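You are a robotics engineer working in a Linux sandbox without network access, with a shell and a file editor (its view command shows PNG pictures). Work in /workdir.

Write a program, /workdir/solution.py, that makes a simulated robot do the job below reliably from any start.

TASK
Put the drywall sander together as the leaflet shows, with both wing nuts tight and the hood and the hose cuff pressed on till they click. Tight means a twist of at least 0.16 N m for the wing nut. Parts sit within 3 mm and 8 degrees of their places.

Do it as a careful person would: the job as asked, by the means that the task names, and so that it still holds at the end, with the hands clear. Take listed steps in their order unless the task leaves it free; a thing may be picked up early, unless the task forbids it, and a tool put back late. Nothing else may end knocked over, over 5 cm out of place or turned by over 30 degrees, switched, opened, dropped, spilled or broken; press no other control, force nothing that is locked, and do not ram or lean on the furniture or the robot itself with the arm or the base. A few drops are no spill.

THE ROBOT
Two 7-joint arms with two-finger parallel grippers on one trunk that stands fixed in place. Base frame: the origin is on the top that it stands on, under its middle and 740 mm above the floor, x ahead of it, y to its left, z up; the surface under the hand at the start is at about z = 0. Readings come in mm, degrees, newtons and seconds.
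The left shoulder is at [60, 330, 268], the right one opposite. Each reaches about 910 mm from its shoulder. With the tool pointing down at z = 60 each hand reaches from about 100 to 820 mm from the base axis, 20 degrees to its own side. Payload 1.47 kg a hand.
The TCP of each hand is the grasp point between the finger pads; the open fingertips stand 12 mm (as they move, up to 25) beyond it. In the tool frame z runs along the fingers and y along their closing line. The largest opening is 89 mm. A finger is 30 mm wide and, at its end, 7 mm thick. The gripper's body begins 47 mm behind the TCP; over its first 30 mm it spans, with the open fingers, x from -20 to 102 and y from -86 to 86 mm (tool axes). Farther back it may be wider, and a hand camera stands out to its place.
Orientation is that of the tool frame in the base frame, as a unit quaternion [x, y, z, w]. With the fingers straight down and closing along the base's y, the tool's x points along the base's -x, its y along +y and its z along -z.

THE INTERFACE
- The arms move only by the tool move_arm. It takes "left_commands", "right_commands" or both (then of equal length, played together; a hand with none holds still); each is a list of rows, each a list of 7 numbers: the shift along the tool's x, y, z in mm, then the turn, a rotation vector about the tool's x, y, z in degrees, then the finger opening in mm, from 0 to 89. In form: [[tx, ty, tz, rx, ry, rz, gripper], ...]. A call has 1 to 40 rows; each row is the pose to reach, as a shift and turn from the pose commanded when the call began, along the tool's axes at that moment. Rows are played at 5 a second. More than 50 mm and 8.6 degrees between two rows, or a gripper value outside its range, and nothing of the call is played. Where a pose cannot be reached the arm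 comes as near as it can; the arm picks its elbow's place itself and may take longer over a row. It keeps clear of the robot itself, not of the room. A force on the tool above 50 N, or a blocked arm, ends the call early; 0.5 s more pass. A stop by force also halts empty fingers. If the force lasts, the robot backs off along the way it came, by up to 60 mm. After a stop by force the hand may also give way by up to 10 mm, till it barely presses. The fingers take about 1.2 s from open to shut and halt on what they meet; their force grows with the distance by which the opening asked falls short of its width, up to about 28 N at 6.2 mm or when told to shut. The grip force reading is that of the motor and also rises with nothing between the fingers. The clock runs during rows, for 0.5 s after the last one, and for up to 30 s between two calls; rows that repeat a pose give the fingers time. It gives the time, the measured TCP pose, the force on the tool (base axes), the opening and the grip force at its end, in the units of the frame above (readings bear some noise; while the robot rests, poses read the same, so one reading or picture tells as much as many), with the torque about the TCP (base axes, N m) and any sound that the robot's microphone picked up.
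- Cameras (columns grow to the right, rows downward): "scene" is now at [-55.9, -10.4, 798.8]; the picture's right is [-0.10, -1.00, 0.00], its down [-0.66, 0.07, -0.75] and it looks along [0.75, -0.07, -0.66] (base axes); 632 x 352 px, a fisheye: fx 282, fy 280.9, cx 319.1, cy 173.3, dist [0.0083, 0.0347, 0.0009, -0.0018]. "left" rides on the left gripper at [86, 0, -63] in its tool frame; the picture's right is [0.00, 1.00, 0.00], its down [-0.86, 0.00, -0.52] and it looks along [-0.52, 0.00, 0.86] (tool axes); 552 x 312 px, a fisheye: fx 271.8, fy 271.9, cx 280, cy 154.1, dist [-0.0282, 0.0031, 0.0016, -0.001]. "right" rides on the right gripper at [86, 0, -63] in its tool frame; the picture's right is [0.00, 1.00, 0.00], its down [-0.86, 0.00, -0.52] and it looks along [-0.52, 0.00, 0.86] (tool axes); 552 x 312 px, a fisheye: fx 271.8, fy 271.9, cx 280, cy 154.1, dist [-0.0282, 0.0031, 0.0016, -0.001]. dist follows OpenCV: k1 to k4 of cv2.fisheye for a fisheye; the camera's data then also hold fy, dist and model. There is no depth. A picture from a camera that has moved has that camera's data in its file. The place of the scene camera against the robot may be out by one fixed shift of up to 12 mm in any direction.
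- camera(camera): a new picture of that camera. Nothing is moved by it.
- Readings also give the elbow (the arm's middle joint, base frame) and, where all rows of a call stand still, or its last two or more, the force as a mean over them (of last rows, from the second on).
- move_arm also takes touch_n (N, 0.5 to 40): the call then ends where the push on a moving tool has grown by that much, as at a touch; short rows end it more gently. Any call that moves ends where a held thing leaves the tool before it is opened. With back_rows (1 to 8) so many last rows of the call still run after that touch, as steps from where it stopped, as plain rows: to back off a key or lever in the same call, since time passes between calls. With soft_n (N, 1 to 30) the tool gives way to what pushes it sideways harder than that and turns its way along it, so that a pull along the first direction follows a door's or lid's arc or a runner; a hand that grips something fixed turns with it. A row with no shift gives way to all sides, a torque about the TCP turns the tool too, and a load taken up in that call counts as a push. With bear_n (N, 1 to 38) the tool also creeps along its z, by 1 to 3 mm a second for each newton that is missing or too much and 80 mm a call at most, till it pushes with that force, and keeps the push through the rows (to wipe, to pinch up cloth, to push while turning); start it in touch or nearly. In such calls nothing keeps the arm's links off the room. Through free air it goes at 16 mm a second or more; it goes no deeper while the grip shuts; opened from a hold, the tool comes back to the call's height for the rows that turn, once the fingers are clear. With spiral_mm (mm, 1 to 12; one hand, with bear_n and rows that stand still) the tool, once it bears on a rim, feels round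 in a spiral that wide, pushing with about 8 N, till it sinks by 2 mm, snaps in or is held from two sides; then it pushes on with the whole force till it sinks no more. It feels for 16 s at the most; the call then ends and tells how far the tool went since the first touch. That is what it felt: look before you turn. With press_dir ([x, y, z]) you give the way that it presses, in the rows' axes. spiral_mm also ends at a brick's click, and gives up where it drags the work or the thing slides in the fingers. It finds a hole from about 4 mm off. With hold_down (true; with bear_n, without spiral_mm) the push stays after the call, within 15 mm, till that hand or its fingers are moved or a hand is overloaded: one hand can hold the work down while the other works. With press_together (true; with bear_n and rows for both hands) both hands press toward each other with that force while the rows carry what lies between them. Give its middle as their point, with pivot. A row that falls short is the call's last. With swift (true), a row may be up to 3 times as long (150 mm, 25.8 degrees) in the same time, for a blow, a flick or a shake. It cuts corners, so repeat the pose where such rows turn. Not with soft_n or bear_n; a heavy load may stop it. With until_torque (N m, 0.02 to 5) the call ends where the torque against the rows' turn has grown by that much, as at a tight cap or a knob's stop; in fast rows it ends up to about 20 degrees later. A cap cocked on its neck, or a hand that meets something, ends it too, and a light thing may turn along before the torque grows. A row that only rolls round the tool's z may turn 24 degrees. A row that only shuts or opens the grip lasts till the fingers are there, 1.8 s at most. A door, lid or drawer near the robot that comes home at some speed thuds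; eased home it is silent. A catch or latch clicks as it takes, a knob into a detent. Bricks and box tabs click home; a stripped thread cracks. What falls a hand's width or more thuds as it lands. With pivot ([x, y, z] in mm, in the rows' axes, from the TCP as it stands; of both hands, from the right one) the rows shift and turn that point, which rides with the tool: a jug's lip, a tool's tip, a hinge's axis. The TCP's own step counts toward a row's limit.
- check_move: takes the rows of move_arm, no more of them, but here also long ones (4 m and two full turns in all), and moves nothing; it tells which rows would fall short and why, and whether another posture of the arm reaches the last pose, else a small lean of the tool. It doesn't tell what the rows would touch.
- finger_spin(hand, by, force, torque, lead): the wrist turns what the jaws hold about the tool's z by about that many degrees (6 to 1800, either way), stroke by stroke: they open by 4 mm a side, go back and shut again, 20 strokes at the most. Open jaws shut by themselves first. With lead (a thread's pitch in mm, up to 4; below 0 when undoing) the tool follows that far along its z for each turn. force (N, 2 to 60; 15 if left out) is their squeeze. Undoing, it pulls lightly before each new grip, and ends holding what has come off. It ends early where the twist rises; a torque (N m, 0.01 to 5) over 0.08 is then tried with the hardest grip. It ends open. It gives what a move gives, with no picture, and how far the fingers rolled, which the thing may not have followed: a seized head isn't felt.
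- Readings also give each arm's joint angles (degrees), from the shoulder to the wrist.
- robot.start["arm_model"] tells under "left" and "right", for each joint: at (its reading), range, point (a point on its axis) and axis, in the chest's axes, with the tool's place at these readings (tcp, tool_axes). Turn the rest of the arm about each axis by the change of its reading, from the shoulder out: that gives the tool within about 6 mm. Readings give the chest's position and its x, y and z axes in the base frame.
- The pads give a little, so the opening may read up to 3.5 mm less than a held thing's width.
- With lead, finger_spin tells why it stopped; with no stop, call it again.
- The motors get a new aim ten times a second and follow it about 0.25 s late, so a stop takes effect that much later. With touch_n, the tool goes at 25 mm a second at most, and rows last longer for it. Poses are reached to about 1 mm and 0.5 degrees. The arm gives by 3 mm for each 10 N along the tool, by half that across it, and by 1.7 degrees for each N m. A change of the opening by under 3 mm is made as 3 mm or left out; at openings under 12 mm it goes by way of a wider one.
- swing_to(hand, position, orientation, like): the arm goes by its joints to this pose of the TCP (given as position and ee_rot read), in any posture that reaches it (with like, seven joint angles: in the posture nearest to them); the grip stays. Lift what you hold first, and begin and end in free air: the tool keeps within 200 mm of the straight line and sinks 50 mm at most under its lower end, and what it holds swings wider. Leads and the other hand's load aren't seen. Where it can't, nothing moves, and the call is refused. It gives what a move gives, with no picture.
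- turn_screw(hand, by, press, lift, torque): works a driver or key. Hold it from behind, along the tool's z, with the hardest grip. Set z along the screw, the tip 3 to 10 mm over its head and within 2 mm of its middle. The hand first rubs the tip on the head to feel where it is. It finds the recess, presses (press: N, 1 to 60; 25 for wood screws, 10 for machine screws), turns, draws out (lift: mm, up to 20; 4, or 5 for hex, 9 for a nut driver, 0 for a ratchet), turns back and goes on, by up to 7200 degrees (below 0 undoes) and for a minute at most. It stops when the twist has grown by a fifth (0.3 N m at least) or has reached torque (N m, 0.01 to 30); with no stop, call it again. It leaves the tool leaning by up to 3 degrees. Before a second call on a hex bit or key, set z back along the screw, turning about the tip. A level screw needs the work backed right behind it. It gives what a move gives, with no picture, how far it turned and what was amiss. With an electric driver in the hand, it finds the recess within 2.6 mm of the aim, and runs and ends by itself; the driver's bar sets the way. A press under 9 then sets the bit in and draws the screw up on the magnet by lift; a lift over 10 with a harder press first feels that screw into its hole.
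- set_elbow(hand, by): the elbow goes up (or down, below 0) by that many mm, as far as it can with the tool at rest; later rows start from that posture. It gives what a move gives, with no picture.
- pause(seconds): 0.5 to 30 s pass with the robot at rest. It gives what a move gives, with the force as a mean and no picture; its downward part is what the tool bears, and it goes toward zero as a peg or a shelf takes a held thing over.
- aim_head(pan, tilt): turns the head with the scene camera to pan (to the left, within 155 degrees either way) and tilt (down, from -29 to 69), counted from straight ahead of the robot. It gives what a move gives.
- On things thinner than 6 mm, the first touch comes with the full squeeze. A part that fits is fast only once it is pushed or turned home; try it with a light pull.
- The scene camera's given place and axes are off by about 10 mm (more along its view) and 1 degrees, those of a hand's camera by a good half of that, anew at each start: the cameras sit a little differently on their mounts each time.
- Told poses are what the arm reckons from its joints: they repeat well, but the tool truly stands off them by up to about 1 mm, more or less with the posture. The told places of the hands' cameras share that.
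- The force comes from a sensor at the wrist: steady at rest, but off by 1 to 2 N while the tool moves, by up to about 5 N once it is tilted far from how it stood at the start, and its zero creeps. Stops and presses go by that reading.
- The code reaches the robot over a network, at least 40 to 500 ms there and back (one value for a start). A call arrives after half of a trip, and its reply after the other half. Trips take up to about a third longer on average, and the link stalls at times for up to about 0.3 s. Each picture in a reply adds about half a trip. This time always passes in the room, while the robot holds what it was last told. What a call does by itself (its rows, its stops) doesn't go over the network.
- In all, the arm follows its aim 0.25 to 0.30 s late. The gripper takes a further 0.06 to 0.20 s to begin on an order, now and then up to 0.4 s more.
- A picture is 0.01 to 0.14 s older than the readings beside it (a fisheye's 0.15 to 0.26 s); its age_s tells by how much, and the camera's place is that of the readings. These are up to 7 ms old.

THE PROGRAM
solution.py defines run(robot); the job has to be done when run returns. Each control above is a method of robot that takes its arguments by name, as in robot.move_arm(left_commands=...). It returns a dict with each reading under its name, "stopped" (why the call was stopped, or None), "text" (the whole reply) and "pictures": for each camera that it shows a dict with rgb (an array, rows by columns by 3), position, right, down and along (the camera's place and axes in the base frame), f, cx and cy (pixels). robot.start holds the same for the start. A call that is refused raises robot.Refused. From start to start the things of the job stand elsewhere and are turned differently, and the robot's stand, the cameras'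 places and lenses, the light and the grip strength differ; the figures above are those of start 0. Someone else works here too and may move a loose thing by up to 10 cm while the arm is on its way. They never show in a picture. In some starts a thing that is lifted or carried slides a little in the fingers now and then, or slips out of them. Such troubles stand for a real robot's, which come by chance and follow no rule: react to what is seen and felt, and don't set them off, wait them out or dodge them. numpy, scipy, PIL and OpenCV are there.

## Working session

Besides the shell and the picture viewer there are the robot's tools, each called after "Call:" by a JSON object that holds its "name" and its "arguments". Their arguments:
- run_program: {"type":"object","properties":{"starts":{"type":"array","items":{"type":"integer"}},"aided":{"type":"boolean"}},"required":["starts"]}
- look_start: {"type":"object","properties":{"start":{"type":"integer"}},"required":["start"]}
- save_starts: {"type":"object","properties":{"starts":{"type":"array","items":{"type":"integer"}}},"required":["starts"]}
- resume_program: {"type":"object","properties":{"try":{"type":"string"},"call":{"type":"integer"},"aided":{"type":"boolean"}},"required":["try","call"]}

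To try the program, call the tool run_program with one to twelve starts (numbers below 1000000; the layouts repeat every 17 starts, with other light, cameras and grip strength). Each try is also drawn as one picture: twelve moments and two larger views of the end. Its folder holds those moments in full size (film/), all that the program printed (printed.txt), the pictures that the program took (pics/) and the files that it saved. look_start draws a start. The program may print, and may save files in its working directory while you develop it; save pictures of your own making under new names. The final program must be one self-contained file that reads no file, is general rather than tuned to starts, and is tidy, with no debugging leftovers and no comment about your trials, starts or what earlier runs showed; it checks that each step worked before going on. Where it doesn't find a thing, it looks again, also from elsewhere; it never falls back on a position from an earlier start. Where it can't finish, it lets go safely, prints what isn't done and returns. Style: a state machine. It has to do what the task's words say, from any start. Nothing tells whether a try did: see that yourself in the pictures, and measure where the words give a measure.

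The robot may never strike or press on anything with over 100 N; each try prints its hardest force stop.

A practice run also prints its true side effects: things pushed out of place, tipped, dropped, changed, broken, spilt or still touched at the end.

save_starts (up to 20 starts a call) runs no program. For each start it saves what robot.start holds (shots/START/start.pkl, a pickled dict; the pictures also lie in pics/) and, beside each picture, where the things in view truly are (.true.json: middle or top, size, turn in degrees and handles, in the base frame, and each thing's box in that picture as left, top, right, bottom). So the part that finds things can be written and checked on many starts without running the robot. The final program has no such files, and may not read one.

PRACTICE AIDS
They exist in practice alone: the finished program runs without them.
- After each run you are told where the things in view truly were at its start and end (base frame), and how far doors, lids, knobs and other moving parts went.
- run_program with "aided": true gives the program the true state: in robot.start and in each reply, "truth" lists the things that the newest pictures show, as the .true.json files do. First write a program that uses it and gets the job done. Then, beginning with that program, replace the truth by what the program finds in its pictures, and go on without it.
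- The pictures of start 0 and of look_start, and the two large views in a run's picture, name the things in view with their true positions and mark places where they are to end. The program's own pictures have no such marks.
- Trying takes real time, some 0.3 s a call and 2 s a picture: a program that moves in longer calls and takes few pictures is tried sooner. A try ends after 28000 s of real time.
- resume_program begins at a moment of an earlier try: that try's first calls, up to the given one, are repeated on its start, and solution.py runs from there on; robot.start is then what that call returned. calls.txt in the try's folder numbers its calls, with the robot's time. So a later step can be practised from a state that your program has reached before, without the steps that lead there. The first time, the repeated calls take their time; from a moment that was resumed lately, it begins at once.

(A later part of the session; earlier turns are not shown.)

```bash
cd /workdir; cat src/30_arms.py
```

```text
# ---------------------------------------------------------------- the arms

PAD_HALF_WIDTH = 15.0
WIDE_OPEN = 89.0
HOVER, LAST_DROP = 45.0, 6.0
TRAVEL_HEIGHT = 160.0
JOINT_RESERVE = (0, 0, 0, 0, 0, 0, 12)
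PARKED = np.array([-80.0, -10, 0, 115, 0, 75, 0])
CAMERA_ON_TOOL = pose(np.array([[0, 1, 0], [-0.857, 0, -0.515], [-0.515, 0, 0.857]]).T, (86, 0, -63))


def tip_length(opening):
    """How far the fingertips stand beyond the TCP; their links swing on an arc."""
    return np.sqrt(55.0 ** 2 - (35.5 - (WIDE_OPEN - opening) / 2) ** 2) - 30.0


def finger_solids(opening):
    tip, inner = tip_length(opening), opening / 2
    solids = []
    for side in (-1, 1):
        solids.append(box(both(PAD_HALF_WIDTH), side * np.array([inner, inner + 7]), (tip - 38, tip)))
        solids.append(box(both(10), side * np.array([inner + 7, inner + 14]), (tip - 55, tip - 11)))
        solids.append(box(both(13), side * np.array([inner + 2, inner + 24]), (tip - 70, tip - 38)))
    return solids


def finger_balls(opening):
    """The fingers as balls (x, y, z, radius) in the tool frame."""
    tip, inner = tip_length(opening), opening / 2
    balls = []
    for side in (-1, 1):
        pad = itertools.product(np.linspace(-14, 14, 8), (1, 6), (1, 5, 10, 18, 27, 36))
        balls += [(x, side * (inner + y), tip - z, 1) for x, y, z in pad]
        back = itertools.product((-6, 0, 6), (15, 24, 33, 42))
        balls += [(x, side * (inner + 10), tip - z, 4.5) for x, z in back]
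        balls += [(0, side * (inner + y), tip - z, 14) for y, z in ((10, 48), (22, 58))]
        balls += [(0, side * (56 + inner / 3), -z, 14) for z in (48, 66)]
    return np.array(balls, float)


def finger_ends(opening):
    """The corners of the fingertips, as balls of no size."""
    across = [side * (opening / 2 + out) for side in both(1) for out in (0, 7)]
    return np.array(list(itertools.product(both(PAD_HALF_WIDTH), across, [tip_length(opening)], [0])))


HAND_BALLS = np.array(
    [(0, y, -z, r) for y in (-32, 0, 32) for z, r in ((68, 24), (92, 28))]
    + [(0, y, -z, 35) for y in both(15) for z in (115, 140)]
    + [(0, 0, -z, 41) for z in (170, 200, 230, 255)]
    + [(86, y, -z, 19) for y in both(8) for z in (66, 80)]
    + [(62, 0, -92, 12), (42, 0, -104, 12)]
    + [(-38, y, -z, 22) for y in both(12) for z in (96, 112)], float)


POSTURE_SEEDS = ([(swivel, 0, 60) for swivel in (0, 40, -40, 80, -80)] + [(0, twist, 60) for twist in both(80)]
                 + [(0, twist, -40) for twist in both(60)])


class Chain:
    """Kinematics of one arm, for many postures at once."""

    def __init__(self, model, chest):
        self.rest = np.array(model["at"], float)
        self.low, self.high = np.array(model["range"], float).T + np.outer((1, -1), JOINT_RESERVE)
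        self.points = apply(chest, model["point"])
        axes = np.array(model["axis"]) @ chest[:3, :3].T
        self.axes = axes / np.linalg.norm(axes, axis=1, keepdims=True)
        self.cross = np.array([np.cross(np.eye(3), axis) for axis in self.axes])
        turn = Rotation.from_matrix(np.array(model["tool_axes"]).T).as_matrix()
        self.tool = chest @ pose(turn, model["tcp"])
        self.shoulder = self.points[0]

    def forward(self, joints):
        """Tool poses, and a point on each joint's axis with its direction."""
        angles = np.radians(joints - self.rest)[..., None, None]
        turns = np.eye(3) + np.sin(angles) * self.cross + (1 - np.cos(angles)) * (self.cross @ self.cross)
        steps = np.tile(np.eye(4), (len(joints), 7, 1, 1))
        steps[..., :3, :3] = turns
        steps[..., :3, 3] = self.points - (turns @ self.points[..., None])[..., 0]
        for i in range(1, 7):
            steps[:, i] = steps[:, i - 1] @ steps[:, i]
        points = (steps[..., :3, :3] @ self.points[..., None])[..., 0] + steps[..., :3, 3]
        axes = (steps[..., :3, :3] @ self.axes[..., None])[..., 0]
        return steps[:, 6] @ self.tool, points, axes

    def jacobian(self, tool, points, axes):
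        lever = (tool[:, None, :3, 3] - points) / 1000
        return np.concatenate([np.cross(axes, lever), axes], -1).transpose(0, 2, 1)

    def step(self, joints, goals, damping=1e-6):
        """The least change of the joints towards the goals, as the arm itself makes it."""
        tool, points, axes = self.forward(joints)
        turn = Rotation.from_matrix(goals[..., :3, :3] @ tool[:, :3, :3].transpose(0, 2, 1))
        error = np.hstack([(goals[..., :3, 3] - tool[:, :3, 3]) / 1000, turn.as_rotvec()])
        J = self.jacobian(tool, points, axes)
        weights = np.linalg.solve(J @ J.transpose(0, 2, 1) + damping * np.eye(6), error[..., None])
        change = np.degrees(J.transpose(0, 2, 1) @ weights)[..., 0]
        change *= 25 / np.maximum(np.abs(change).max(1, keepdims=True), 25)
        return joints + change, np.linalg.norm(error, axis=1)

    def follow(self, joints, path):
        """Postures along a tool path (steps x starts x 7), NaN from where it is lost."""
        postures, lost = [], np.zeros(len(joints), bool)
        for goal in path:
            before = joints
            for _ in range(4):
                joints, error = self.step(joints, goal)
            lost |= (error > 1e-3) | (np.abs(joints - before).max(1) > 24)
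            postures.append(np.where(lost[:, None], np.nan, joints))
        return np.array(postures)

    def solve(self, goals):
        """Several postures for each tool pose (goals x tries x 7), NaN where none was found."""
        signs = np.sign(self.forward(np.array([[0, 0, 0, 180.0, 0, 0, 0]]))[2][0, :, 2])
        seeds = []
        for goal in goals:
            bearing = heading(goal[:3, 3] - 240 * goal[:3, 2] - self.shoulder)
            seeds += [[signs[0] * (bearing - swivel), -10, signs[2] * swivel, 130, twist, wrist, 0]
                      for swivel, twist, wrist in POSTURE_SEEDS]
        joints = np.array(seeds, float)
        goals = np.repeat(goals, len(joints) // len(goals), 0)
        left = self.forward(joints)[0][:, :3, :3].transpose(0, 2, 1) @ goals[:, :3, :3]
        roll = np.arctan2(left[:, 1, 0] - left[:, 0, 1], left[:, 0, 0] + left[:, 1, 1])
        joints[:, 6] = np.degrees(roll) * np.sign(self.axes[6] @ self.tool[:3, 2])
        for damping in np.geomspace(1e-2, 1e-5, 24):
            joints, error = self.step(joints, goals, damping)
            joints[:, 6] = wrap(joints[:, 6])
            joints[:, :6] = np.clip(joints[:, :6], self.low[:6] + 9, self.high[:6] - 9)
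        joints[error > 1e-3] = np.nan
        return joints.reshape(-1, len(POSTURE_SEEDS), 7)

    def balls(self, points, axes):
        """Upper arm and forearm as balls (postures x balls x 4)."""
        shoulder, top, elbow, wrist = points[:, 1], points[:, 2], points[:, 3], points[:, 4]
        bend = wrist + axes[:, 4] * np.sum((elbow - wrist) * axes[:, 4], -1, keepdims=True)
        beside = -np.sign(self.shoulder[1]) * axes
        balls = [(shoulder + t * (top - shoulder) + out * beside[:, 1], r)
                 for t, out, r in ((-0.05, 85, 42), (-0.1, 0, 70), (0.3, 25, 72), (0.6, 0, 55), (0.85, 0, 55))]
        balls += [(elbow + out * beside[:, 3], 58) for out in both(35)]
        balls += [(bend + t * (wrist - bend) + out * beside[:, 3], r)
                  for t, out, r in ((0.15, -25, 64), (0.35, 0, 50), (0.55, 0, 48))]
        balls += [(bend + t * (wrist - bend) + out * beside[:, 5], r)
                  for t, out, r in ((0.76, -25, 54), (1, -35, 50), (1, 30, 50))]
        return np.stack([np.c_[centre, np.full(len(centre), r)] for centre, r in balls], 1)


def ball_gap(a, b):
    """Least distance between two sets of balls, for each posture."""
    apart = np.linalg.norm(a[:, :, None, :3] - b[:, None, :, :3], axis=-1)
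    return (apart - a[:, :, None, 3] - b[:, None, :, 3]).min((1, 2))


def placed_balls(poses, balls):
    centres = apply(np.asarray(poses), balls[:, :3])
    return np.concatenate([centres, np.broadcast_to(balls[:, 3:], centres.shape[:-1] + (1,))], -1)


def lifts(*tools):
    """The ways to leave tool poses: straight up, and backwards too where one of them leans far."""
    return (raised, backed) if max(tool[2, 2] for tool in tools) > -0.9 else (raised,)


class Arm:
    """One arm: its readings, its moves, and the planning of its ways."""

    def __init__(self, cell, name):
        self.cell, self.name = cell, name
        start = cell.reading
        chest = pose(np.array(start["chest axes"]).T, start["chest position"])
        self.chain = Chain(start["arm_model"][name], chest)
        self.commanded = self.tool
        self.opening = WIDE_OPEN if self.width > WIDE_OPEN - 2 else self.width
        self.mount = np.eye(4)
        self.calibrated = False
        self.load = None
        self.side = np.sign(self.chain.shoulder[1])
        self.parking_place = self.chain.forward(PARKED[None])[0][0, :3, 3]

    def read(self, key):
        return np.array(self.cell.reading[f"{self.name}_{key}"], float)

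    @property
    def tool(self):
        return pose(Rotation.from_quat(self.read("ee_rot")).as_matrix(), self.read("position"))

    @property
    def width(self):
        return float(self.read("grip_width"))

    @property
    def joints(self):
        return self.read("joint angles")

    @property
    def other(self):
        return next(arm for arm in self.cell.arms if arm is not self)

    def rows(self, path):
        """Tool poses as rows, their turn vectors running on past a half turn."""
        back, rows, turn = inverse(self.commanded), [], np.zeros(3)
        for step in (back @ goal for goal in path):
            short = turn_vector(step)
            long = short - 360 * short / max(np.linalg.norm(short), 1e-9)
            turn = min(short, long, key=lambda way: np.linalg.norm(way - turn))
            rows.append([*map(float, step[:3, 3]), *map(float, turn), float(self.opening)])
        return rows

    def play(self, path, pressing=False, **options):
        """Plays tool poses as rows, in as few calls as will do; tells why it stopped, if it did.

        The arm's small standing error is taken up as it goes, unless it is meant to give under a push.
        """
        path = list(path)
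        while path:
            rows = list(itertools.takewhile(lambda row: np.linalg.norm(row[3:6]) < 200, self.rows(path[:40])))
            reply = self.cell.call("move_arm", **{f"{self.name}_commands": rows}, **options)
            goal, path = path[len(rows) - 1], path[len(rows):]
            distance, angle = gap(goal, self.tool)
            if pressing and not reply["stopped"]:
                self.commanded = goal
            elif reply["stopped"] or distance > 2.5 or angle > 1.5:
                self.commanded = self.tool
            else:
                drift = inverse(goal) @ self.tool
                self.commanded = goal @ shift(*0.3 * drift[:3, 3]) @ spin(*0.3 * turn_vector(drift))
            if reply["stopped"]:
                return reply["stopped"]
        return None

    def move(self, goal, step=40.0, rest=0, **options):
        return self.play(tool_line(self.commanded, goal, step=step) + [goal] * rest, **options)

    def feel(self, goal, force, slow=12.0):
        """Moves straight to a pose, the last stretch slowly, till it touches; tells whether it did."""
        way = goal[:3, 3] - self.commanded[:3, 3]
        length = max(np.linalg.norm(way), 1e-6)
        slow = min(slow, length)
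        marks = np.r_[np.linspace(length, slow, int(np.ceil((length - slow) / 8)) + 1)[1:],
                      np.linspace(slow, 0, min(int(slow / (1.2 if force < 20 else 0.6)), 28) + 2)[1:], 0]
        if self.play([shift(*-way * mark / length) @ goal for mark in marks], pressing=True, touch_n=force):
            return True
        short = (goal - self.tool)[:3, 3] @ way / length
        if short > 1.5:
            self.play([shift(*-way * short / length) @ goal], pressing=True)
        return short > 1.5

    def grip(self, opening):
        opening = float(np.clip(opening, 0, WIDE_OPEN))
        if opening != self.opening:
            self.opening = opening
            self.play([self.commanded])
        return self.width

    def picture(self):
        return Picture(self.cell.call("camera", camera=self.name)["pictures"][self.name], self)

    def body(self, joints):
        """The whole arm as balls."""
        tool, points, axes = self.chain.forward(joints[None])
        fingers = np.array([(0, y, -10, 36) for y in both(28)], float)
        hand = placed_balls(tool, np.vstack([HAND_BALLS, fingers]))
        return np.concatenate([self.chain.balls(points, axes), hand], 1)

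    def ease(self, postures, shared=True, agile=True):
        """How much room each posture has, to limits, to the robot and to the room; above 0 will do.

        shared: the other arm counts where it stands, not where it parks.
        """
        shape = postures.shape[:-1]
        postures = postures.reshape(-1, 7)
        ease = np.full(len(postures), -1e3)
        found = ~np.isnan(postures[:, 0])
        if found.any():
            joints = postures[found]
            tool, points, axes = self.chain.forward(joints)
            links, hand = self.chain.balls(points, axes), placed_balls(tool, HAND_BALLS)
            outer = np.concatenate([links[:, -3:], hand], 1)
            margins = [np.minimum(joints - self.chain.low, self.chain.high - joints).min(1) - 4,
                       ball_gap(outer, links[:, :5]) - 5,
                       self.cell.room.clearance(links[:, 3:]) - 12]
            if agile:
                agility = np.linalg.svd(self.chain.jacobian(tool, points, axes), compute_uv=False)[:, -1]
                margins.append((agility - 0.035) * 500)
            neighbour = self.other.body(self.other.joints if shared or self.other.is_parked() else PARKED)
            margins.append(ball_gap(np.concatenate([links, hand], 1), neighbour) - 10)
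            ease[found] = np.min(margins, 0)
        return ease.reshape(shape)

    def comfort(self, postures, shared=True):
        """Above 0 for a posture that will do: 1 where it is roomy and plain, less where cramped or twisted."""
        ease = self.ease(postures, shared)
        twist = np.nan_to_num(np.abs(postures[..., [2, 4]]).sum(-1))
        return np.clip(ease / 25, 0, 1) / (1 + (twist / 150) ** 2)

    def reaches(self, goals, shared=False):
        """The comfort of the best posture for each tool pose."""
        return self.comfort(self.chain.solve(np.array(goals)), shared).max(1) if len(goals) else np.zeros(0)

    def room_for_hand(self, tools, opening=None):
        """Clearance of the hand and what it holds at each of these poses."""
        balls = [HAND_BALLS, finger_balls(self.opening if opening is None else opening)[::3]]
        if self.load:
            balls.append(placed_balls(self.load.in_hand, self.load.part.shape.balls))
        return self.cell.room.clearance(placed_balls(tools, np.vstack(balls)))

    def upright(self, T, scatter=0.0):
        """A fingers-down pose near T, at a handy distance from the shoulder."""
        x, y, yaw = scatter * self.cell.dice.normal(size=3)
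        out = np.array([max(T[0, 3] + x, 280), T[1, 3] + y]) - self.chain.shoulder[:2]
        at = self.chain.shoulder[:2] + out * np.clip(np.linalg.norm(out), 300, 600) / np.linalg.norm(out)
        return tool_pose((*at, max(T[2, 3], TRAVEL_HEIGHT)), tool_angles(T)[1] + yaw)

    def routes(self, goal):
        """Tool paths to the goal: plain ones first, then detours by way of upright poses."""
        start = self.commanded
        ways = [(height, None) for height in (0, TRAVEL_HEIGHT)] + [(TRAVEL_HEIGHT, 0), (260, None), (260, 0)]
        ways += [(TRAVEL_HEIGHT, 40), (260, 40)] * 2
        for (height, scatter), lift in itertools.product(ways, lifts(start, goal)):
            out, back = [start, lift(start, height)], [lift(goal, height), goal]
            if scatter is not None:
                out.append(self.upright(out[-1], scatter))
                back.insert(0, self.upright(back[0], scatter))
            yaw = wrap(tool_angles(back[0])[1] - tool_angles(out[-1])[1])
            for winding in (0, -360 * np.sign(yaw)):
                yield polyline(start, out[1:]) + tool_line(out[-1], back[0], winding) + polyline(back[0], back[1:])

    def postures(self, goal, then=(), shared=True):
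        """Plainly reached postures at a pose from which the poses `then` can follow, the best first."""
        postures = self.chain.solve(goal[None])[0]
        postures = postures[self.ease(postures, shared) > 0]
        if not len(postures):
            return postures, np.zeros(0)
        plain = np.zeros(len(postures), bool)
        for lift in lifts(goal):
            if not plain.any():
                above = lift(goal, TRAVEL_HEIGHT)
                out = self.chain.follow(postures, [goal] + polyline(goal, [above, self.upright(above)]))
                out[..., 6] = np.clip(out[..., 6], -150, 150)
                plain = (self.ease(out, shared).min(0) > 0) & (np.abs(out[-1, :, 4]) < 75) & (out[-1, :, 5] > 0)
        comfort = plain * self.comfort(self.chain.follow(postures, [goal] + polyline(goal, then)), shared).min(0)
        best = [i for i in np.argsort(-comfort) if comfort[i] > 0]
        return postures[best], comfort[best]

    def comfort_along(self, poses):
        """The comfort of the best posture in which the arm can follow these poses, once the other one is parked."""
        return self.postures(poses[0], poses[1:], shared=False)[1].max(initial=0)

    def travel(self, goal, then=(), rest=0):
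        """Goes to a pose in free air, in a posture from which the poses `then` can follow."""
        onward = polyline(goal, then)
        ends, comfort = self.postures(goal, then)
        if not len(ends):
            raise Blocked(f"the {self.name} arm has no posture for that pose")
        for _ in range(3):
            slack = min(0.0, self.ease(self.joints[None])[0] - 3)
            for path in filter(self.is_clear, self.routes(goal)):
                if self.runs_well(path, onward, 0.5 * comfort[0], slack):
                    return self.finish(path, rest)
                index, hops = self.junction(path, ends[comfort > 0.6 * comfort[0]], slack)
                if hops and self.allows(path[:index + 1]):
                    self.finish(path[:index + 1])
                    self.swivel(hops)
                    if self.runs_well(path[index:], onward, 0.25 * comfort[0], slack):
                        return self.finish(path[index:], rest)
                    break
            else:
                break
        raise Blocked(f"no clear way for the {self.name} arm")

    def is_clear(self, path):
        """Whether hand and load have room along a path: as much as at its ends, and more between them."""
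        tools = np.array([self.commanded, *path])
        room = self.room_for_hand(tools)
        away = np.linalg.norm(tools[:, None, :3, 3] - tools[[0, -1], :3, 3], axis=-1)
        return np.all(room > np.minimum((np.minimum(room[[0, -1]], 20) - 3 + 0.2 * away).min(1), 30))

    def runs_well(self, path, onward, comfort, slack):
        along = self.chain.follow(self.joints[None], path + onward)[:, 0]
        return (self.comfort(along[len(path) - 1:]).min() > comfort and self.ease(along).min() > slack
                and self.allows(path + onward))

    def junction(self, path, ends, slack):
        """Where on a path the elbow can swing over into a posture that arrives well, and the postures between."""
        out = self.chain.follow(self.joints[None], path)
        back = self.chain.follow(ends, path[::-1])[::-1]
        usable = ((np.minimum.accumulate(self.ease(out)) > slack) & (self.room_for_hand(np.array(path)) > 30)[:, None]
                  & (np.minimum.accumulate(self.ease(back)[::-1])[::-1] > 0))
        change = np.where(usable, np.abs(out - back).max(-1), np.inf)
        index, end = np.unravel_index(change.argmin(), change.shape)
        if not 5 < change[index, end] < 150:
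            return 0, []
        return index, self.hops(out[index, 0], back[index, end], path[index], slack)

    def hops(self, start, end, tool, slack):
        """Postures that lead from one posture at a tool pose to another, if there is room for them."""
        between = np.linspace(start, end, 3 * int(np.abs(end - start).max() / 30 + 1) + 1)
        for _ in range(6):
            between, error = self.chain.step(between, tool)
        smooth = error.max() < 1e-3 and np.abs(np.diff(between, axis=0)).max() < 20
        return list(between[3::3]) if smooth and self.ease(between, agile=False).min() > slack else []

    def swivel(self, postures):
        """Swings the arm through postures that leave the tool where it is."""
        tool = self.commanded
        for joints in postures:
            try:
                reply = self.cell.call(
                    "swing_to", hand=self.name, position=tool[:3, 3].tolist(), like=joints.tolist(),
                    orientation=Rotation.from_matrix(tool[:3, :3]).as_quat().tolist())
            except self.cell.robot.Refused:
                return
            self.commanded = self.tool
            if reply["stopped"]:
                raise Setback(f"the {self.name} arm was stopped: {reply['stopped']}")

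    def finish(self, path, rest=0):
        stopped = self.play(path + path[-1:] * rest)
        if stopped or gap(self.tool, path[-1])[0] > 6:
            raise Setback(f"the {self.name} arm did not arrive: {stopped or 'it fell short'}")

    def allows(self, path):
        """Asks the robot whether the arm can follow this path from where it stands."""
        picks = np.unique(np.linspace(0, len(path) - 1, 40).round().astype(int))
        reply = self.cell.robot.check_move(**{f"{self.name}_commands": self.rows([path[i] for i in picks])})
        return "fall short" not in reply["text"]

    def travel_to_any(self, goals, rest=0):
        """Goes to the first of these poses that can be reached."""
        goals = [T for T, room in zip(goals, self.room_for_hand(np.array(goals))) if room > 15]
        tries = 0
        for batch in range(0, len(goals), 8):
            for goal, comfort in zip(goals[batch:], self.reaches(goals[batch:batch + 8], shared=True)):
                if comfort > 0.2 and tries < 10:
                    tries += 1
                    with contextlib.suppress(Blocked):
                        return self.travel(goal, rest=rest)
        raise Blocked(f"the {self.name} arm reaches none of the poses asked")

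    def draw_back(self):
        """Takes a hand that has little room straight towards its shoulder."""
        if self.room_for_hand(self.commanded[None])[0] < 20:
            inward = (self.chain.shoulder - self.commanded[:3, 3]) * (1, 1, 0)
            self.move(shift(*100 * inward / np.linalg.norm(inward)) @ self.commanded)

    def is_parked(self):
        return np.linalg.norm(self.read("position") - self.parking_place) < 40

    def park(self):
        """Turns the arm away to its own side, and swings its shoulder out of the other arm's way."""
        if not self.is_parked():
            postures = np.array([np.r_[PARKED[:6], roll] for roll in np.clip(self.joints[6], (-120, -60, 0), (120, 60, 0))])
            tools = self.chain.forward(postures)[0]
            self.travel_to_any(list(tools))
            posture = postures[np.argmin([gap(tool, self.tool)[1] for tool in tools])]
            if np.abs(posture - self.joints).max() > 6:
                self.swivel(self.hops(self.joints, posture, self.tool, 0))


class Cell:
    """The robot, its last readings, and what is known of the room."""

    def __init__(self, robot):
        self.robot, self.reading = robot, dict(robot.start)
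        self.dice = np.random.default_rng(0)
        self.arms = [Arm(self, "left"), Arm(self, "right")]
        self.room = Room([arm.chain.shoulder for arm in self.arms])
        self.clicks = 0

    def call(self, name, **arguments):
        reply = getattr(self.robot, name)(**arguments)
        self.reading.update(reply)
        self.clicks += sum(line.startswith("heard") and ("snap" in line or "click" in line)
                           for line in reply["text"].splitlines())
        return reply
```

```bash
cd /workdir; cat src/40_grasps.py | head -270
```

```text
# ---------------------------------------------------------------- grasps

MOST_LEAN = 66.0
THINKING_TIME = 25.0
LATTICE = np.array(list(itertools.product(range(150, 501, 25), range(-600, 601, 25), [0])), float)
FRAME_WIDTH = 56.0
BOARD_SLIDES = (35, 30, 25, 20)
NUDGE = 55.0


def pinch(*contacts, closing):
    return np.array(contacts, float), np.array(closing, float)


def round_pinches(radius, z, angles=range(0, 180, 15), x=0.0):
    """Pinches across a round piece."""
    return [pinch(*apply(shift(x, 0, z) @ spin(z=angle), [(-radius, 0, 0), (radius, 0, 0)]), closing=spin(z=angle)[:3, 0])
            for angle in angles]


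def wing_tips(up):
    """The level pinch across the wing tips of a lying nut, so low that it catches a tip that touches the ground."""
    closing = np.cross(up, UP) / np.linalg.norm(np.cross(up, UP))
    middle = 16 * UP + up * ((NUT.corners @ up).min() + 3.1 - 16 * up[2])
    return pinch(middle - 18.8 * closing, middle + 18.8 * closing, closing=closing)


def diagonals(up):
    """The level pinches from the foot of a lying nut to either of its wing tips."""
    across = np.cross(up, UP) / np.linalg.norm(np.cross(up, UP))
    pinches = []
    for side in both(1):
        closing = (np.cross(across, up) + side * across) / np.sqrt(2)
        reach = NUT.corners @ closing
        contacts = np.array([NUT.corners[np.abs(reach - end) < 0.8].mean(0) for end in (reach.min(), reach.max())])
        sunk = np.maximum((NUT.corners @ up).min() + 3.1 - contacts @ up, 0)
        pinches.append(pinch(*contacts + np.outer(sunk, up), closing=closing))
    return pinches


class Handling:
    """How a shape may be taken.

    fitting: the pinches to fit it with, from above and so deep; turning: those to stand it up with;
    slant: how far aslant it may be let go; freeing: lesser pinches, to get it out of a tight place.
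    """

    def __init__(self, fitting, depths, turning, slant, freeing=()):
        self.fitting, self.depths, self.turning, self.slant, self.freeing = fitting, depths, turning, slant, freeing


HANDLING = {
    BAR: Handling([pinch((-13, 0, 10), (13, 0, 10), closing=(1, 0, 0))], (7.5, 6, 4.5, 3),
                  [pinch((-13, y, z), (13, y, z), closing=(1, 0, 0)) for y in (0, -25, 25) for z in (1, 9)]
                  + [pinch((x, y, 0), (x, y, 10), closing=(0, 0, 1)) for x in both(9) for y in (0, -25, 25)], 50),
    NUT: Handling([pinch((-1.5, 0, 21), (1.5, 0, 21), closing=(1, 0, 0))], (6.5,),
                  [pinch((0, 0, 0), (0, -11, 21), (0, 11, 21), closing=(0, 0, 1)),
                   pinch((-7.5, 0, 10), (7.5, 0, 10), closing=(1, 0, 0))], 26,
                  [pinch((0, 5 * side, 0), (0, 13 * side, 21), closing=(0, 0, 1)) for side in both(1)]
                  + [pinch((0, -17.5, 11), (0, 17.5, 11), closing=(0, 1, 0))]),
    GRID: Handling([pinch((0, -4, 21), (0, 4, 21), closing=(0, 1, 0))], (14, 12),
                   [pinch((x, -4, 18), (x, 4, 18), closing=(0, 1, 0)) for x in (0, -15, 15)]
                   + [pinch((x, -23, z), (x, 23, z), closing=(0, 1, 0)) for x in (0, -40, 40) for z in (1, 5)], 40),
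    HOOD: Handling([pinch((-5, -14, 70), (-5, 14, 70), closing=(0, 1, 0))], (12,),
                   [pinch((x, -14, 70), (x, 14, 70), closing=(0, 1, 0)) for x in (-10, -35)]
                   + [port for z in (50, 62) for port in round_pinches(16, z, (-24, -12, 0, 12, 24), PORT_X)], 22),
    RING: Handling(round_pinches(21.5, 18), (13, 10, 7),
                   round_pinches(21.5, 13) + round_pinches(21.5, 5), 40),
    CUFF: Handling(round_pinches(18, 48), (12,), round_pinches(18, 46) + round_pinches(20, 14), 18),
}


class Grasp:
    """An arm's hold on a part: the tool's pose in the part's frame, the width, and the opening before.

    slope: the way up from just over the grasp to where the hand hovers.
    """

    def __init__(self, arm, tool, width, opening):
        self.arm, self.tool, self.width, self.opening = arm, tool, width, opening
        self.slope = (HOVER - LAST_DROP) * UP

    def way_down(self, place):
        """The tool's poses from hovering down to a part at a place."""
        low = shift(z=LAST_DROP) @ place @ self.tool
        return [shift(*self.slope) @ low, low, place @ self.tool]


class Plan:
    """A grasp, and the seats that the thing then goes to, the places where it is put down, or the way it is slid."""

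    def __init__(self, grasp, seats=(), places=(), slide=None):
        self.grasp, self.seats, self.places, self.slide = grasp, seats, places, slide


def plain_grasp(arm, shape):
    """The first of a shape's fitting grasps."""
    (contacts, closing), depth = HANDLING[shape].fitting[0], HANDLING[shape].depths[0]
    width = np.ptp(contacts @ closing)
    return Grasp(arm, tool_pose(contacts.mean(0) + (tip_length(width) - depth) * UP, heading(closing) + 90), width, width)


def turns_at_seat(shape):
    """The rolls that the hand makes with a part at its seat."""
    return [spin(z=angle) for angle in range(0, 226 if shape is NUT else 1, 45)]


def hand_balls(tools, opening):
    return placed_balls(tools, np.vstack([finger_balls(opening), HAND_BALLS]))


def lean_angles(directions):
    """How far each direction is from straight up."""
    return np.degrees(np.arccos(np.clip(directions[..., 2], -1, 1)))


def leaning(slant):
    """For a hand's direction, a part's direction that goes up: its own axis, or up to so far towards the hand."""
    def up_for(hand):
        lean = lean_angles(hand)
        return spin(*lean_of(hand) * np.clip(lean - 30, 0, slant) / max(lean, 1))[:3, 2]
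    return up_for


def clears_ground(shape, grasp, up):
    """Whether the hand stays off the ground when it sets a part down with its direction `up` upwards."""
    balls = hand_balls([shape.resting(spin(*-lean_of(up)), (0, 0), 0) @ grasp.tool], grasp.width)[0]
    return (balls[:, 2] - balls[:, 3]).min() > (-1 if up[2] > 0.5 else -4)


def lies(shape, place):
    return shape is NUT and abs(place[2, 2]) < 0.7


def turning_pinches(shape, place):
    return HANDLING[shape].turning + ([wing_tips(place[2, :3])] if lies(shape, place) else [])


def freeing_pinches(shape, place):
    lesser = diagonals(place[2, :3]) if lies(shape, place) else []
    return [*turning_pinches(shape, place), *HANDLING[shape].freeing, *lesser]


class Planner:
    """Chooses how a part is taken and where it goes."""

    def __init__(self, cell):
        self.room, self.arms = cell.room, cell.arms
        self.favourite, self.blocked, self.fitters = None, None, self.arms
        self.least_room, self.deadline = 0, 0
        self.spurned, self.descents, self.handy = [], {}, {}

    def plan(self, part, favourite, blocked=None):
        """The next move with a part, made by the favourite arm unless the other does it much better.

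        blocked: the part out of whose way it is only to be taken.
        """
        self.favourite, self.blocked, self.descents = favourite, blocked, {}
        self.fitters = self.arms if blocked else [arm for arm in self.arms
                                                  if self.usable_seats(part, plain_grasp(arm, part.shape))]
        searches = [self.shifting] if blocked else [self.fitting, self.standing_up, self.preparing]
        for self.least_room, search in [*itertools.product((2.5, 0.8), searches), (0.8, self.shifting)]:
            plan = self.fitters and self.in_time(search, part)
            if plan:
                return plan
        return None

    def in_time(self, search, part):
        """Runs a search that gives up when its time is spent."""
        self.deadline = time.process_time() + THINKING_TIME
        return search(part, part.place)

    def has_time(self):
        return time.process_time() < self.deadline

    def can_descend(self, arm, way):
        """Whether an arm can come down by these poses; the answer serves for the ways near them too."""
        key = (arm.name, *np.round(way[0][:3, 3] / 25), *np.round(way[0][:3, 1:3].ravel() * 12))
        if key not in self.descents:
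            self.descents[key] = arm.comfort_along(way) > 0.08
        return self.descents[key]

    def handiness(self, arm, points):
        """How comfortably an arm works at points, with its fingers down."""
        keys = [(arm.name, round(x), round(y)) for x, y, _ in points]
        new = [key for key in keys if key not in self.handy]
        comfort = arm.reaches([tool_pose((x, y, 50), yaw) for _, x, y in new for yaw in both(90)])
        self.handy.update(zip(new, comfort.reshape(-1, 2).max(1)))
        return np.array([self.handy[key] for key in keys])

    def is_spurned(self, arm, tool):
        return any(tried is arm and np.all(np.less(gap(tool, other), (6, 12))) for tried, other in self.spurned)

    def options(self, place, pinch, first, approaches, offsets, strain, least_margin):
        """Grasps by one pinch that an arm reaches, as (merit, arm's number, tool pose) arrays."""
        contacts, closing = pinch
        span = contacts @ closing
        tip = tip_length(np.ptp(span))
        middle = contacts.mean(0) + closing * ((span.min() + span.max()) / 2 - span.mean())
        first = first - closing * (first @ closing)
        first = first / np.linalg.norm(first)
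        turns = Rotation.from_rotvec(np.outer(approaches, closing), degrees=True).as_matrix()
        frames = np.concatenate([turns @ np.array([np.cross(y, first), y, first]).T for y in (closing, -closing)])
        lean, later = lean_angles(-frames[:, :, 2] @ place[:3, :3].T), strain(-frames[:, :, 2])
        keep = np.maximum(lean, later) <= MOST_LEAN
        cost = 0.004 * (lean ** 2 + later ** 2)[keep] + 8 * abs(place[2, :3] @ closing)
        frames = frames[keep]
        steps = np.array([(aside, 0, tip - depth) for aside, depth in offsets])
        tools = np.tile(np.eye(4), (len(frames), len(steps), 1, 1))
        tools[..., :3, :3] = frames[:, None]
        tools[..., :3, 3] = middle - steps @ frames.transpose(0, 2, 1)
        sunk = np.maximum(0.3 - self.room.headroom(placed_balls(place @ tools, finger_ends(np.ptp(span)))), 0)
        tools[..., :3, 3] += sunk[..., None] * place[2, :3]
        touch = (contacts - tools[..., None, :3, 3]) @ tools[..., :3, :3]
        sideways = (PAD_HALF_WIDTH - np.abs(touch[..., 0])).min(-1)
        margin = np.minimum(sideways, (tip - touch[..., 2]).min(-1))
        firm = (margin > least_margin) & (sunk < 2)
        comfort = np.zeros((len(frames), len(self.arms)))
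        comfort[firm.any(1)] = np.array([arm.reaches(place @ tools[firm.any(1), 0]) for arm in self.arms]).T
        ease = 4 * comfort + [3 * (arm is self.favourite) for arm in self.arms]
        hold = 1.2 * np.minimum(margin, 7) + 0.3 * margin + 0.2 * np.minimum(sideways, 12)
        merit = (hold - cost[:, None])[..., None] + ease[:, None]
        attitude, offset, arm = np.nonzero(firm[..., None] & (comfort > 0.1)[:, None])
        return merit[attitude, offset, arm], arm, tools[attitude, offset]

    def grasps(self, part, place, pinches, *style):
        """The grasps for which there is room, the best first; the style is that of `options`."""
        body = Thing(part.shape, place)
        waiting = []
        for pinch_ in pinches:
            if abs(place[2, :3] @ pinch_[1]) < 0.45:
                width = float(np.ptp(pinch_[0] @ pinch_[1]))
                waiting += zip(*self.options(place, pinch_, *style), itertools.repeat(round(width, 1)))
        waiting.sort(key=lambda item: -item[0])
        ready = []
        while (waiting or ready) and self.has_time():
            if waiting and (not ready or ready[-1][0] < waiting[0][0] + 6):
                batch, waiting = waiting[:200], waiting[200:]
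                for width in {item[3] for item in batch}:
                    merit, arms, tools, _ = zip(*[item for item in batch if item[3] == width])
                    room, opening = self.room_to_close(part, body, place @ np.array(tools), width)
                    ready += [(merit[i] + 1.5 * min(room[i], 4), Grasp(self.arms[arms[i]], tools[i], width, opening[i]))
                              for i in np.flatnonzero(room > self.least_room)]
                ready.sort(key=lambda item: item[0])
            else:
                grasp = ready.pop()[1]
                tool = place @ grasp.tool
                if (not self.is_spurned(grasp.arm, tool) and self.choose_slope(part, body, grasp)
                        and self.can_descend(grasp.arm, grasp.way_down(place))):
                    yield grasp

    def turning_grasps(self, part, place, pinches, up_for, least_margin):
        """Grasps to put a part down anew with; up_for tells its direction that goes up, from that of the hand."""
        def strain(hands):
            return np.array([angle_between(hand, up_for(hand)) for hand in hands])

        offsets = list(itertools.product(range(-12, 13, 2), np.arange(2, 13, 1.5)))
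        grasps = self.grasps(part, place, pinches, -place[2, :3], np.arange(-60, 61, 6), offsets, strain, least_margin)
        return (grasp for grasp in grasps if clears_ground(part.shape, grasp, up_for(-grasp.tool[:3, 2])))

    def room_to_close(self, part, body, tools, width):
        """The room for fingers that close on a part, and the opening that gives the most."""
        shut = hand_balls(tools, width)
        room = np.where(self.room.headroom(shut) > 0.2, self.room.elbowroom(shut, [part]), -1)
        openings = np.minimum(width + np.array([16, 11, 7]), WIDE_OPEN)
        rooms = np.full((len(openings), len(tools)), -1.0)
        for row, opening in zip(rooms, openings):
            todo = (room > self.least_room) & (rooms.max(0) < 4)
            balls = hand_balls(tools[todo], opening)
            row[todo] = np.minimum(self.room.elbowroom(balls, [part]), body.distance(balls))
```

```bash
cd /workdir; cat src/40_grasps.py | tail -n +271
```

```text
        return np.minimum(room, rooms.max(0)), openings[rooms.argmax(0)]

    def choose_slope(self, part, body, grasp):
        """Gives a grasp a free way down, plumb or else along the fingers; tells whether there is one."""
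        tool = body.place @ grasp.tool
        for grasp.slope in ((HOVER - LAST_DROP) * UP, -HOVER * tool[:3, 2]):
            rises = [3 * UP] + [LAST_DROP * UP + share * grasp.slope for share in (0, 0.15, 0.35, 0.6, 1)]
            balls = hand_balls([shift(*rise) @ tool for rise in rises], grasp.opening)
            if min(self.room.elbowroom(balls, [part]).min(), body.distance(balls).min()) > self.least_room:
                return True
        return False

    def fitting(self, part, place):
        """The plan by which a part goes from a place straight to one of its seats, if there is one."""
        handling = HANDLING[part.shape]
        if lean_angles(place[:3, 2]) > 25:
            return None
        offsets = list(itertools.product((0,), handling.depths))
        grasps = self.grasps(part, place, handling.fitting, -UP, [0], offsets, lean_angles, 1.4)
        for grasp in itertools.islice(grasps, 12):
            seats = self.usable_seats(part, grasp)
            if seats:
                return Plan(grasp, seats=seats)
        return None

    def usable_seats(self, part, grasp):
        """The seats at which the arm has room with this grasp, the most comfortable first."""
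        seats = self.room.seats(part.shape)
        tools = np.array([self.room.plate.place @ seat @ grasp.tool @ turn
                          for seat in seats for turn in turns_at_seat(part.shape)])
        room = self.room.elbowroom(hand_balls(tools, grasp.width + 6), [part]).reshape(len(seats), -1).min(1)
        body = self.room.elbowroom(placed_balls(tools, HAND_BALLS), [part]).reshape(len(seats), -1).min(1)
        comfort = grasp.arm.reaches(tools).reshape(len(seats), -1).min(1) * (room > -1) * np.clip(body / 25, 0, 1)
        hovers = [raised(tool, TRAVEL_HEIGHT) for tool in tools[::len(turns_at_seat(part.shape))]]
        comfort = np.minimum(comfort, 2 * grasp.arm.reaches(hovers))
        merit = comfort.copy()
        if part.shape is HOOD:
            ports = [apply(self.room.plate.place @ seat, (PORT_X, 0, 0)) for seat in seats]
            merit += 2 * sum(self.handiness(arm, ports) for arm in self.arms)
        return [seats[i] for i in np.argsort(-merit) if comfort[i] > 0.2]

    def spots(self, part, near, giver, takers, least_way=0):
        """Places on the boards and round the plate; the roomiest, nearest and handiest for both hands first."""
        points = LATTICE + np.outer(self.room.ground(LATTICE), UP)
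        way = np.linalg.norm(points - near, axis=1)
        room = self.room.elbowroom(np.c_[points + 3 * UP, np.full(len(points), 35)][:, None], [part])
        on_board = points[:, 2] == BOARD_FLOOR
        free = (room > -5) & (way > least_way) & (on_board | (np.linalg.norm(points - self.room.plate.middle, axis=1) < 240))
        if self.blocked:
            away = np.linalg.norm(np.vstack([points, near]) - self.blocked.middle, axis=1)
            free &= away[:-1] > away[-1] + 40
        points = points[free]
        handy = np.minimum(self.handiness(giver, points), np.max([self.handiness(arm, points) for arm in takers], 0))
        merit = (room - 0.04 * way + 5 * on_board)[free] + 60 * np.minimum(handy, 0.7)
        chosen = []
        for point in points[[i for i in np.argsort(-merit) if handy[i] > 0.15]]:
            if len(chosen) < 14 and all(np.linalg.norm(point - other) > 45 for other in chosen):
                chosen.append(point)
        return chosen

    def put_downs(self, part, grasp, up, spots):
        """Poses for the part on a free spot, with its direction `up` upwards; the best first, few to a spot."""
        if not spots:
            return
        attitude = spin(*-lean_of(up))
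        places = np.array([part.shape.resting(spin(z=yaw) @ attitude, spot, spot[2])
                           for spot in spots for yaw in range(0, 360, 20)])
        tools = places @ grasp.tool
        around = self.room.elbowroom(placed_balls(places, part.shape.balls), [part])
        hand = self.room.elbowroom(hand_balls(tools, grasp.width + 16), [part])
        comfort = np.zeros(len(places))
        roomy = (around > 10) & (hand > 5)
        comfort[roomy] = grasp.arm.reaches(tools[roomy])
        merit = np.minimum(around, 35) / 35 + np.minimum(hand, 20) / 20 + comfort - np.arange(len(places)) // 18 / 20
        rank = np.argsort(np.argsort(-merit.reshape(-1, 18)), 1).ravel()
        for i in [i for i in np.argsort(0.1 * rank - merit) if comfort[i] > 0.25][:16]:
            if self.can_descend(grasp.arm, [shift(z=HOVER) @ tools[i], tools[i]]):
                yield places[i]

    def places_for(self, arm):
        """Where an arm can put down what it holds: upright if it is held so, else as it hangs."""
        load = arm.load
        up = (arm.tool @ load.in_hand)[2, :3]
        grasp = Grasp(arm, inverse(load.in_hand), load.width, load.width + 16)
        self.blocked, self.descents = None, {}
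        spots = self.spots(load.part, arm.tool[:3, 3], arm, self.arms)
        return list(self.put_downs(load.part, grasp, UP if up[2] > 0.9 else up, spots))

    def standing_up(self, part, place):
        """The plan that takes a part from a place and puts it upright where it can be taken for fitting."""
        way = turning_pinches(part.shape, place), leaning(HANDLING[part.shape].slant), 2.4
        spots = {arm: self.spots(part, place[:3, 3], arm, self.fitters) for arm in self.arms}
        return self.restaging(part, place, way, spots, self.fitting)

    def preparing(self, part, place):
        """The plan that takes a part to where it can be stood up."""
        return self.shifting(part, place, self.standing_up)

    def shifting(self, part, place, leads_on=lambda part, place: True):
        """The plan that lays an upturned part over, or takes a part to a better place as it is."""
        pinches, now = turning_pinches(part.shape, place), place[2, :3]
        flat = np.array([np.sign(now[0]), 0, 0]) if lies(part.shape, place) else now
        ways = [(pinches, leaning(100), 2.4)] if lean_angles(now) > 135 else []
        ways += [(pinches, lambda hand: flat, 2.4), (freeing_pinches(part.shape, place), lambda hand: now, 1.9)]
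        spots = {arm: self.spots(part, part.middle, arm, self.arms, least_way=30) for arm in self.arms}
        return next(filter(None, (self.restaging(part, place, way, spots, leads_on) for way in ways)), None)

    def restaging(self, part, place, way, spots, leads_on):
        """A plan to put a part down anew, where the work leads on from; the way is that of `turning_grasps`."""
        up_for, effort = way[1], collections.Counter()
        for grasp in self.turning_grasps(part, place, *way):
            if effort[grasp.arm] < 10:
                places = self.put_downs(part, grasp, up_for(-grasp.tool[:3, 2]), spots[grasp.arm])
                effort[grasp.arm] += 1
                for first in itertools.islice(places, 5):
                    effort[grasp.arm] += 1
                    if self.has_time() and leads_on(part, settled(part.shape, first)):
                        return Plan(grasp, places=[first, *itertools.islice(places, 3)])
            elif effort.total() >= 20:
                break
            else:
                effort[None] += 0.2
        return None

    def stud_comfort(self, plate):
        """How well the worse stud can be worked at by the better arm, with the plate at a place."""
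        tools = np.array([tool_pose(apply(plate, (x, 0, 50)), yaw) for x in both(STUD_X) for yaw in range(0, 360, 45)])
        body = np.clip(self.room.elbowroom(placed_balls(tools, HAND_BALLS), self.room.loose()) / 25, 0, 1)
        comfort = np.array([arm.reaches(tools) * body for arm in self.arms]).reshape(2, 2, 8)
        hovering = np.array([arm.reaches([raised(tool, TRAVEL_HEIGHT) for tool in tools]) for arm in self.arms])
        strokes = np.min([np.roll(comfort, turn, -1) for turn in range(len(turns_at_seat(NUT)))], 0)
        return np.minimum(strokes, 2 * hovering.reshape(2, 2, 8)).max((0, 2)).min()

    def placing_plate(self, home):
        """The plan that slides the plate by its frame, no farther from home than brings both studs within reach."""
        plate, best, best_merit = self.room.plate, None, self.stud_comfort(self.room.plate.place)
        if best_merit > 0.3:
            return None
        outline = np.c_[outline_of(PLATE_HALF, 12) + 6 * UP, np.full(48, 5)]
        others = [plate, *self.room.fitted()]
        least = min(self.room.elbowroom(placed_balls([plate.place], outline), others)[0] - 0.5, 5)
        moves = [(max(np.hypot(x, y) / 42, abs(turn) / 20), x, y, turn) for turn in range(-40, 41, 10)
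                 for x in range(-78, 79, 13) for y in range(-78, 79, 13)]
        for size, x, y, turn in sorted(moves):
            cost = 0.15 * size + 0.3 * (size > 1)
            if 0.8 - cost < best_merit:
                break
            goal = shift(x, y) @ home @ spin(z=turn)
            slide, swing = (goal - plate.place)[:3, 3], heading((inverse(plate.place) @ goal)[:3, 0])
            way = np.array([shift(*slide * k / 4) @ plate.place @ spin(z=swing * k / 4) for k in range(5)])
            if self.room.elbowroom(placed_balls(way, outline), others).min() > least:
                merit = min(self.stud_comfort(way[-1]), 0.8) - cost
                grasp = self.frame_grasp(way) if merit > best_merit else None
                if grasp:
                    best, best_merit = Plan(grasp, places=[way[-1]]), merit
        return best

    def frame_grasp(self, way):
        """A grasp across the plate's frame with which an arm can follow these poses of the plate."""
        at = (PLATE_TOP + 1.5 + tip_length(FRAME_WIDTH)) * UP
        rated = []
        for arm, tool in itertools.product(self.arms, [tool_pose(at, yaw) for yaw in (0, 180)]):
            comfort = arm.comfort_along([shift(z=HOVER) @ way[0] @ tool, *way[::4] @ tool])
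            rated.append((comfort, Grasp(arm, tool, FRAME_WIDTH, FRAME_WIDTH + 18)))
        comfort, grasp = max(rated, key=lambda item: item[0])
        return grasp if comfort > 0.2 else None

    def obstacle(self, part, favourite):
        """The neighbour to take out of a part's way: one without which it could be moved, else one that crowds it."""
        balls, suspects = placed_balls(part.place, part.shape.balls)[None], []
        self.blocked = None
        for other in self.room.loose():
            if other is not part and other.place is not None and np.linalg.norm(other.middle - part.middle) < 170:
                distance, place, other.place = other.distance(balls)[0], other.place, None
                hinders = bool(self.in_time(self.shifting, part) or self.nudging(part))
                other.place = place
                if hinders or distance < 35:
                    suspects.append((distance - 40 * hinders, other))
        suspects.sort(key=lambda suspect: suspect[0])
        return next((other for _, other in suspects[:3] if self.plan(other, favourite, blocked=part)), None)

    def rim_beside(self, part):
        """The rim that a part on the table lies against."""
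        balls = placed_balls(part.place, part.shape.balls)[None]
        rims = self.room.all(RIM) if self.room.ground(part.middle) == 0 else []
        return next((rim for rim in rims if rim.distance(balls)[0] < 35), None)

    def sliding(self, rim, part):
        """The plan that draws a board away from a part, with the shut fingertips inside its far rim."""
        beside = apply(inverse(rim.place), part.middle)[:2]
        axis = np.argmax(np.abs(beside) - BOARD_HALF)
        frame = rim.place @ spin(z=heading(-np.sign(beside) * np.eye(2)[axis]))
        outlines = placed_balls([shift(*length * frame[:3, 0]) @ rim.place for length in (0, *BOARD_SLIDES)],
                                np.c_[outline_of(BOARD_HALF, 20), np.ones(80)])
        room = np.array([thing.distance(outlines) for thing in self.room.things
                         if thing.place is not None and self.room.ground(thing.middle) != BOARD_FLOOR])
        free = np.all(room[:, 1:] > np.minimum(room[:, :1] - 0.5, 3), 0)
        if not free.any():
            return None
        way = (BOARD_SLIDES[free.argmax()] + 5) * frame[:3, 0]
        for aside, yaw, arm in itertools.product(sorted(range(-60, 61, 15), key=abs), both(90), self.arms):
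            tool = frame @ tool_pose((BOARD_HALF[axis] - RIM_WIDTH - 12, aside, BOARD_FLOOR + 1.5 + tip_length(0)), yaw)
            end = shift(*way) @ tool
            if (self.room.elbowroom(hand_balls([tool], 0), [rim]).min() > 5
                    and self.room.elbowroom(placed_balls([end], HAND_BALLS)).min() > 15
                    and arm.comfort_along([shift(z=HOVER) @ tool, tool, end]) > 0.3):
                return Plan(Grasp(arm, inverse(rim.place) @ tool, 0, 0), slide=way)
        return None

    def nudging(self, part):
        """The plan that pushes a part along the ground to where it has more room, with the back of the shut fingers."""
        ground, balls, courses = self.room.ground(part.middle), placed_balls(part.place, part.shape.balls), []
        for bearing in range(0, 360, 10):
            way = NUDGE * spin(z=bearing)[:3, 0]
            room = self.room.elbowroom(placed_balls([shift(*way * k / 6) for k in range(7)], balls), [part])
            if room.min() > min(room[0] - 0.5, 3) and room[-1] > room[0] + 8 and way[1] * part.middle[1] < 20 * NUDGE:
                courses.append((room[-1], bearing, way))
        for _, bearing, way in sorted(courses, reverse=True):
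            behind = (apply(part.place, part.shape.corners) - part.middle) @ -way / NUDGE
            start = shift(*part.middle[:2], ground) @ spin(z=bearing) @ shift(-behind.max() - 12, 0, 1.5)
            for aside, lean, side, flip, arm in itertools.product((0, 5), (15, 30, 40, 50), both(1), both(1), self.arms):
                corner = start @ shift(y=-side * aside) @ spin(x=side * lean)
                tool = corner @ tool_pose((0, PAD_HALF_WIDTH * side, tip_length(0)), 90 * flip)
                end = shift(*way + way * 5 / NUDGE) @ tool
                grasp = Grasp(arm, inverse(part.place) @ tool, 0, 0)
                course = [*np.linspace(tool, end, 6), shift(z=HOVER) @ end]
                if (self.room.elbowroom(hand_balls(course, 0), [part]).min() > 1
                        and self.room.headroom(placed_balls([tool, end], HAND_BALLS)).min() > 10
                        and self.choose_slope(part, part, grasp)
                        and arm.comfort_along([*grasp.way_down(part.place), end]) > 0.15):
                    return Plan(grasp, slide=(end - tool)[:3, 3])
        return None


def settled(shape, place):
    """Where a part that is let go a little aslant comes to stand."""
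    if lean_angles(place[:3, 2]) > 52:
        return place
    foot = apply(place, shape.corners)[:, 2].min()
    return shape.resting(pose((spin(*-lean_of(place[:3, 2])) @ place)[:3, :3]), apply(place, shape.middle), foot)
```

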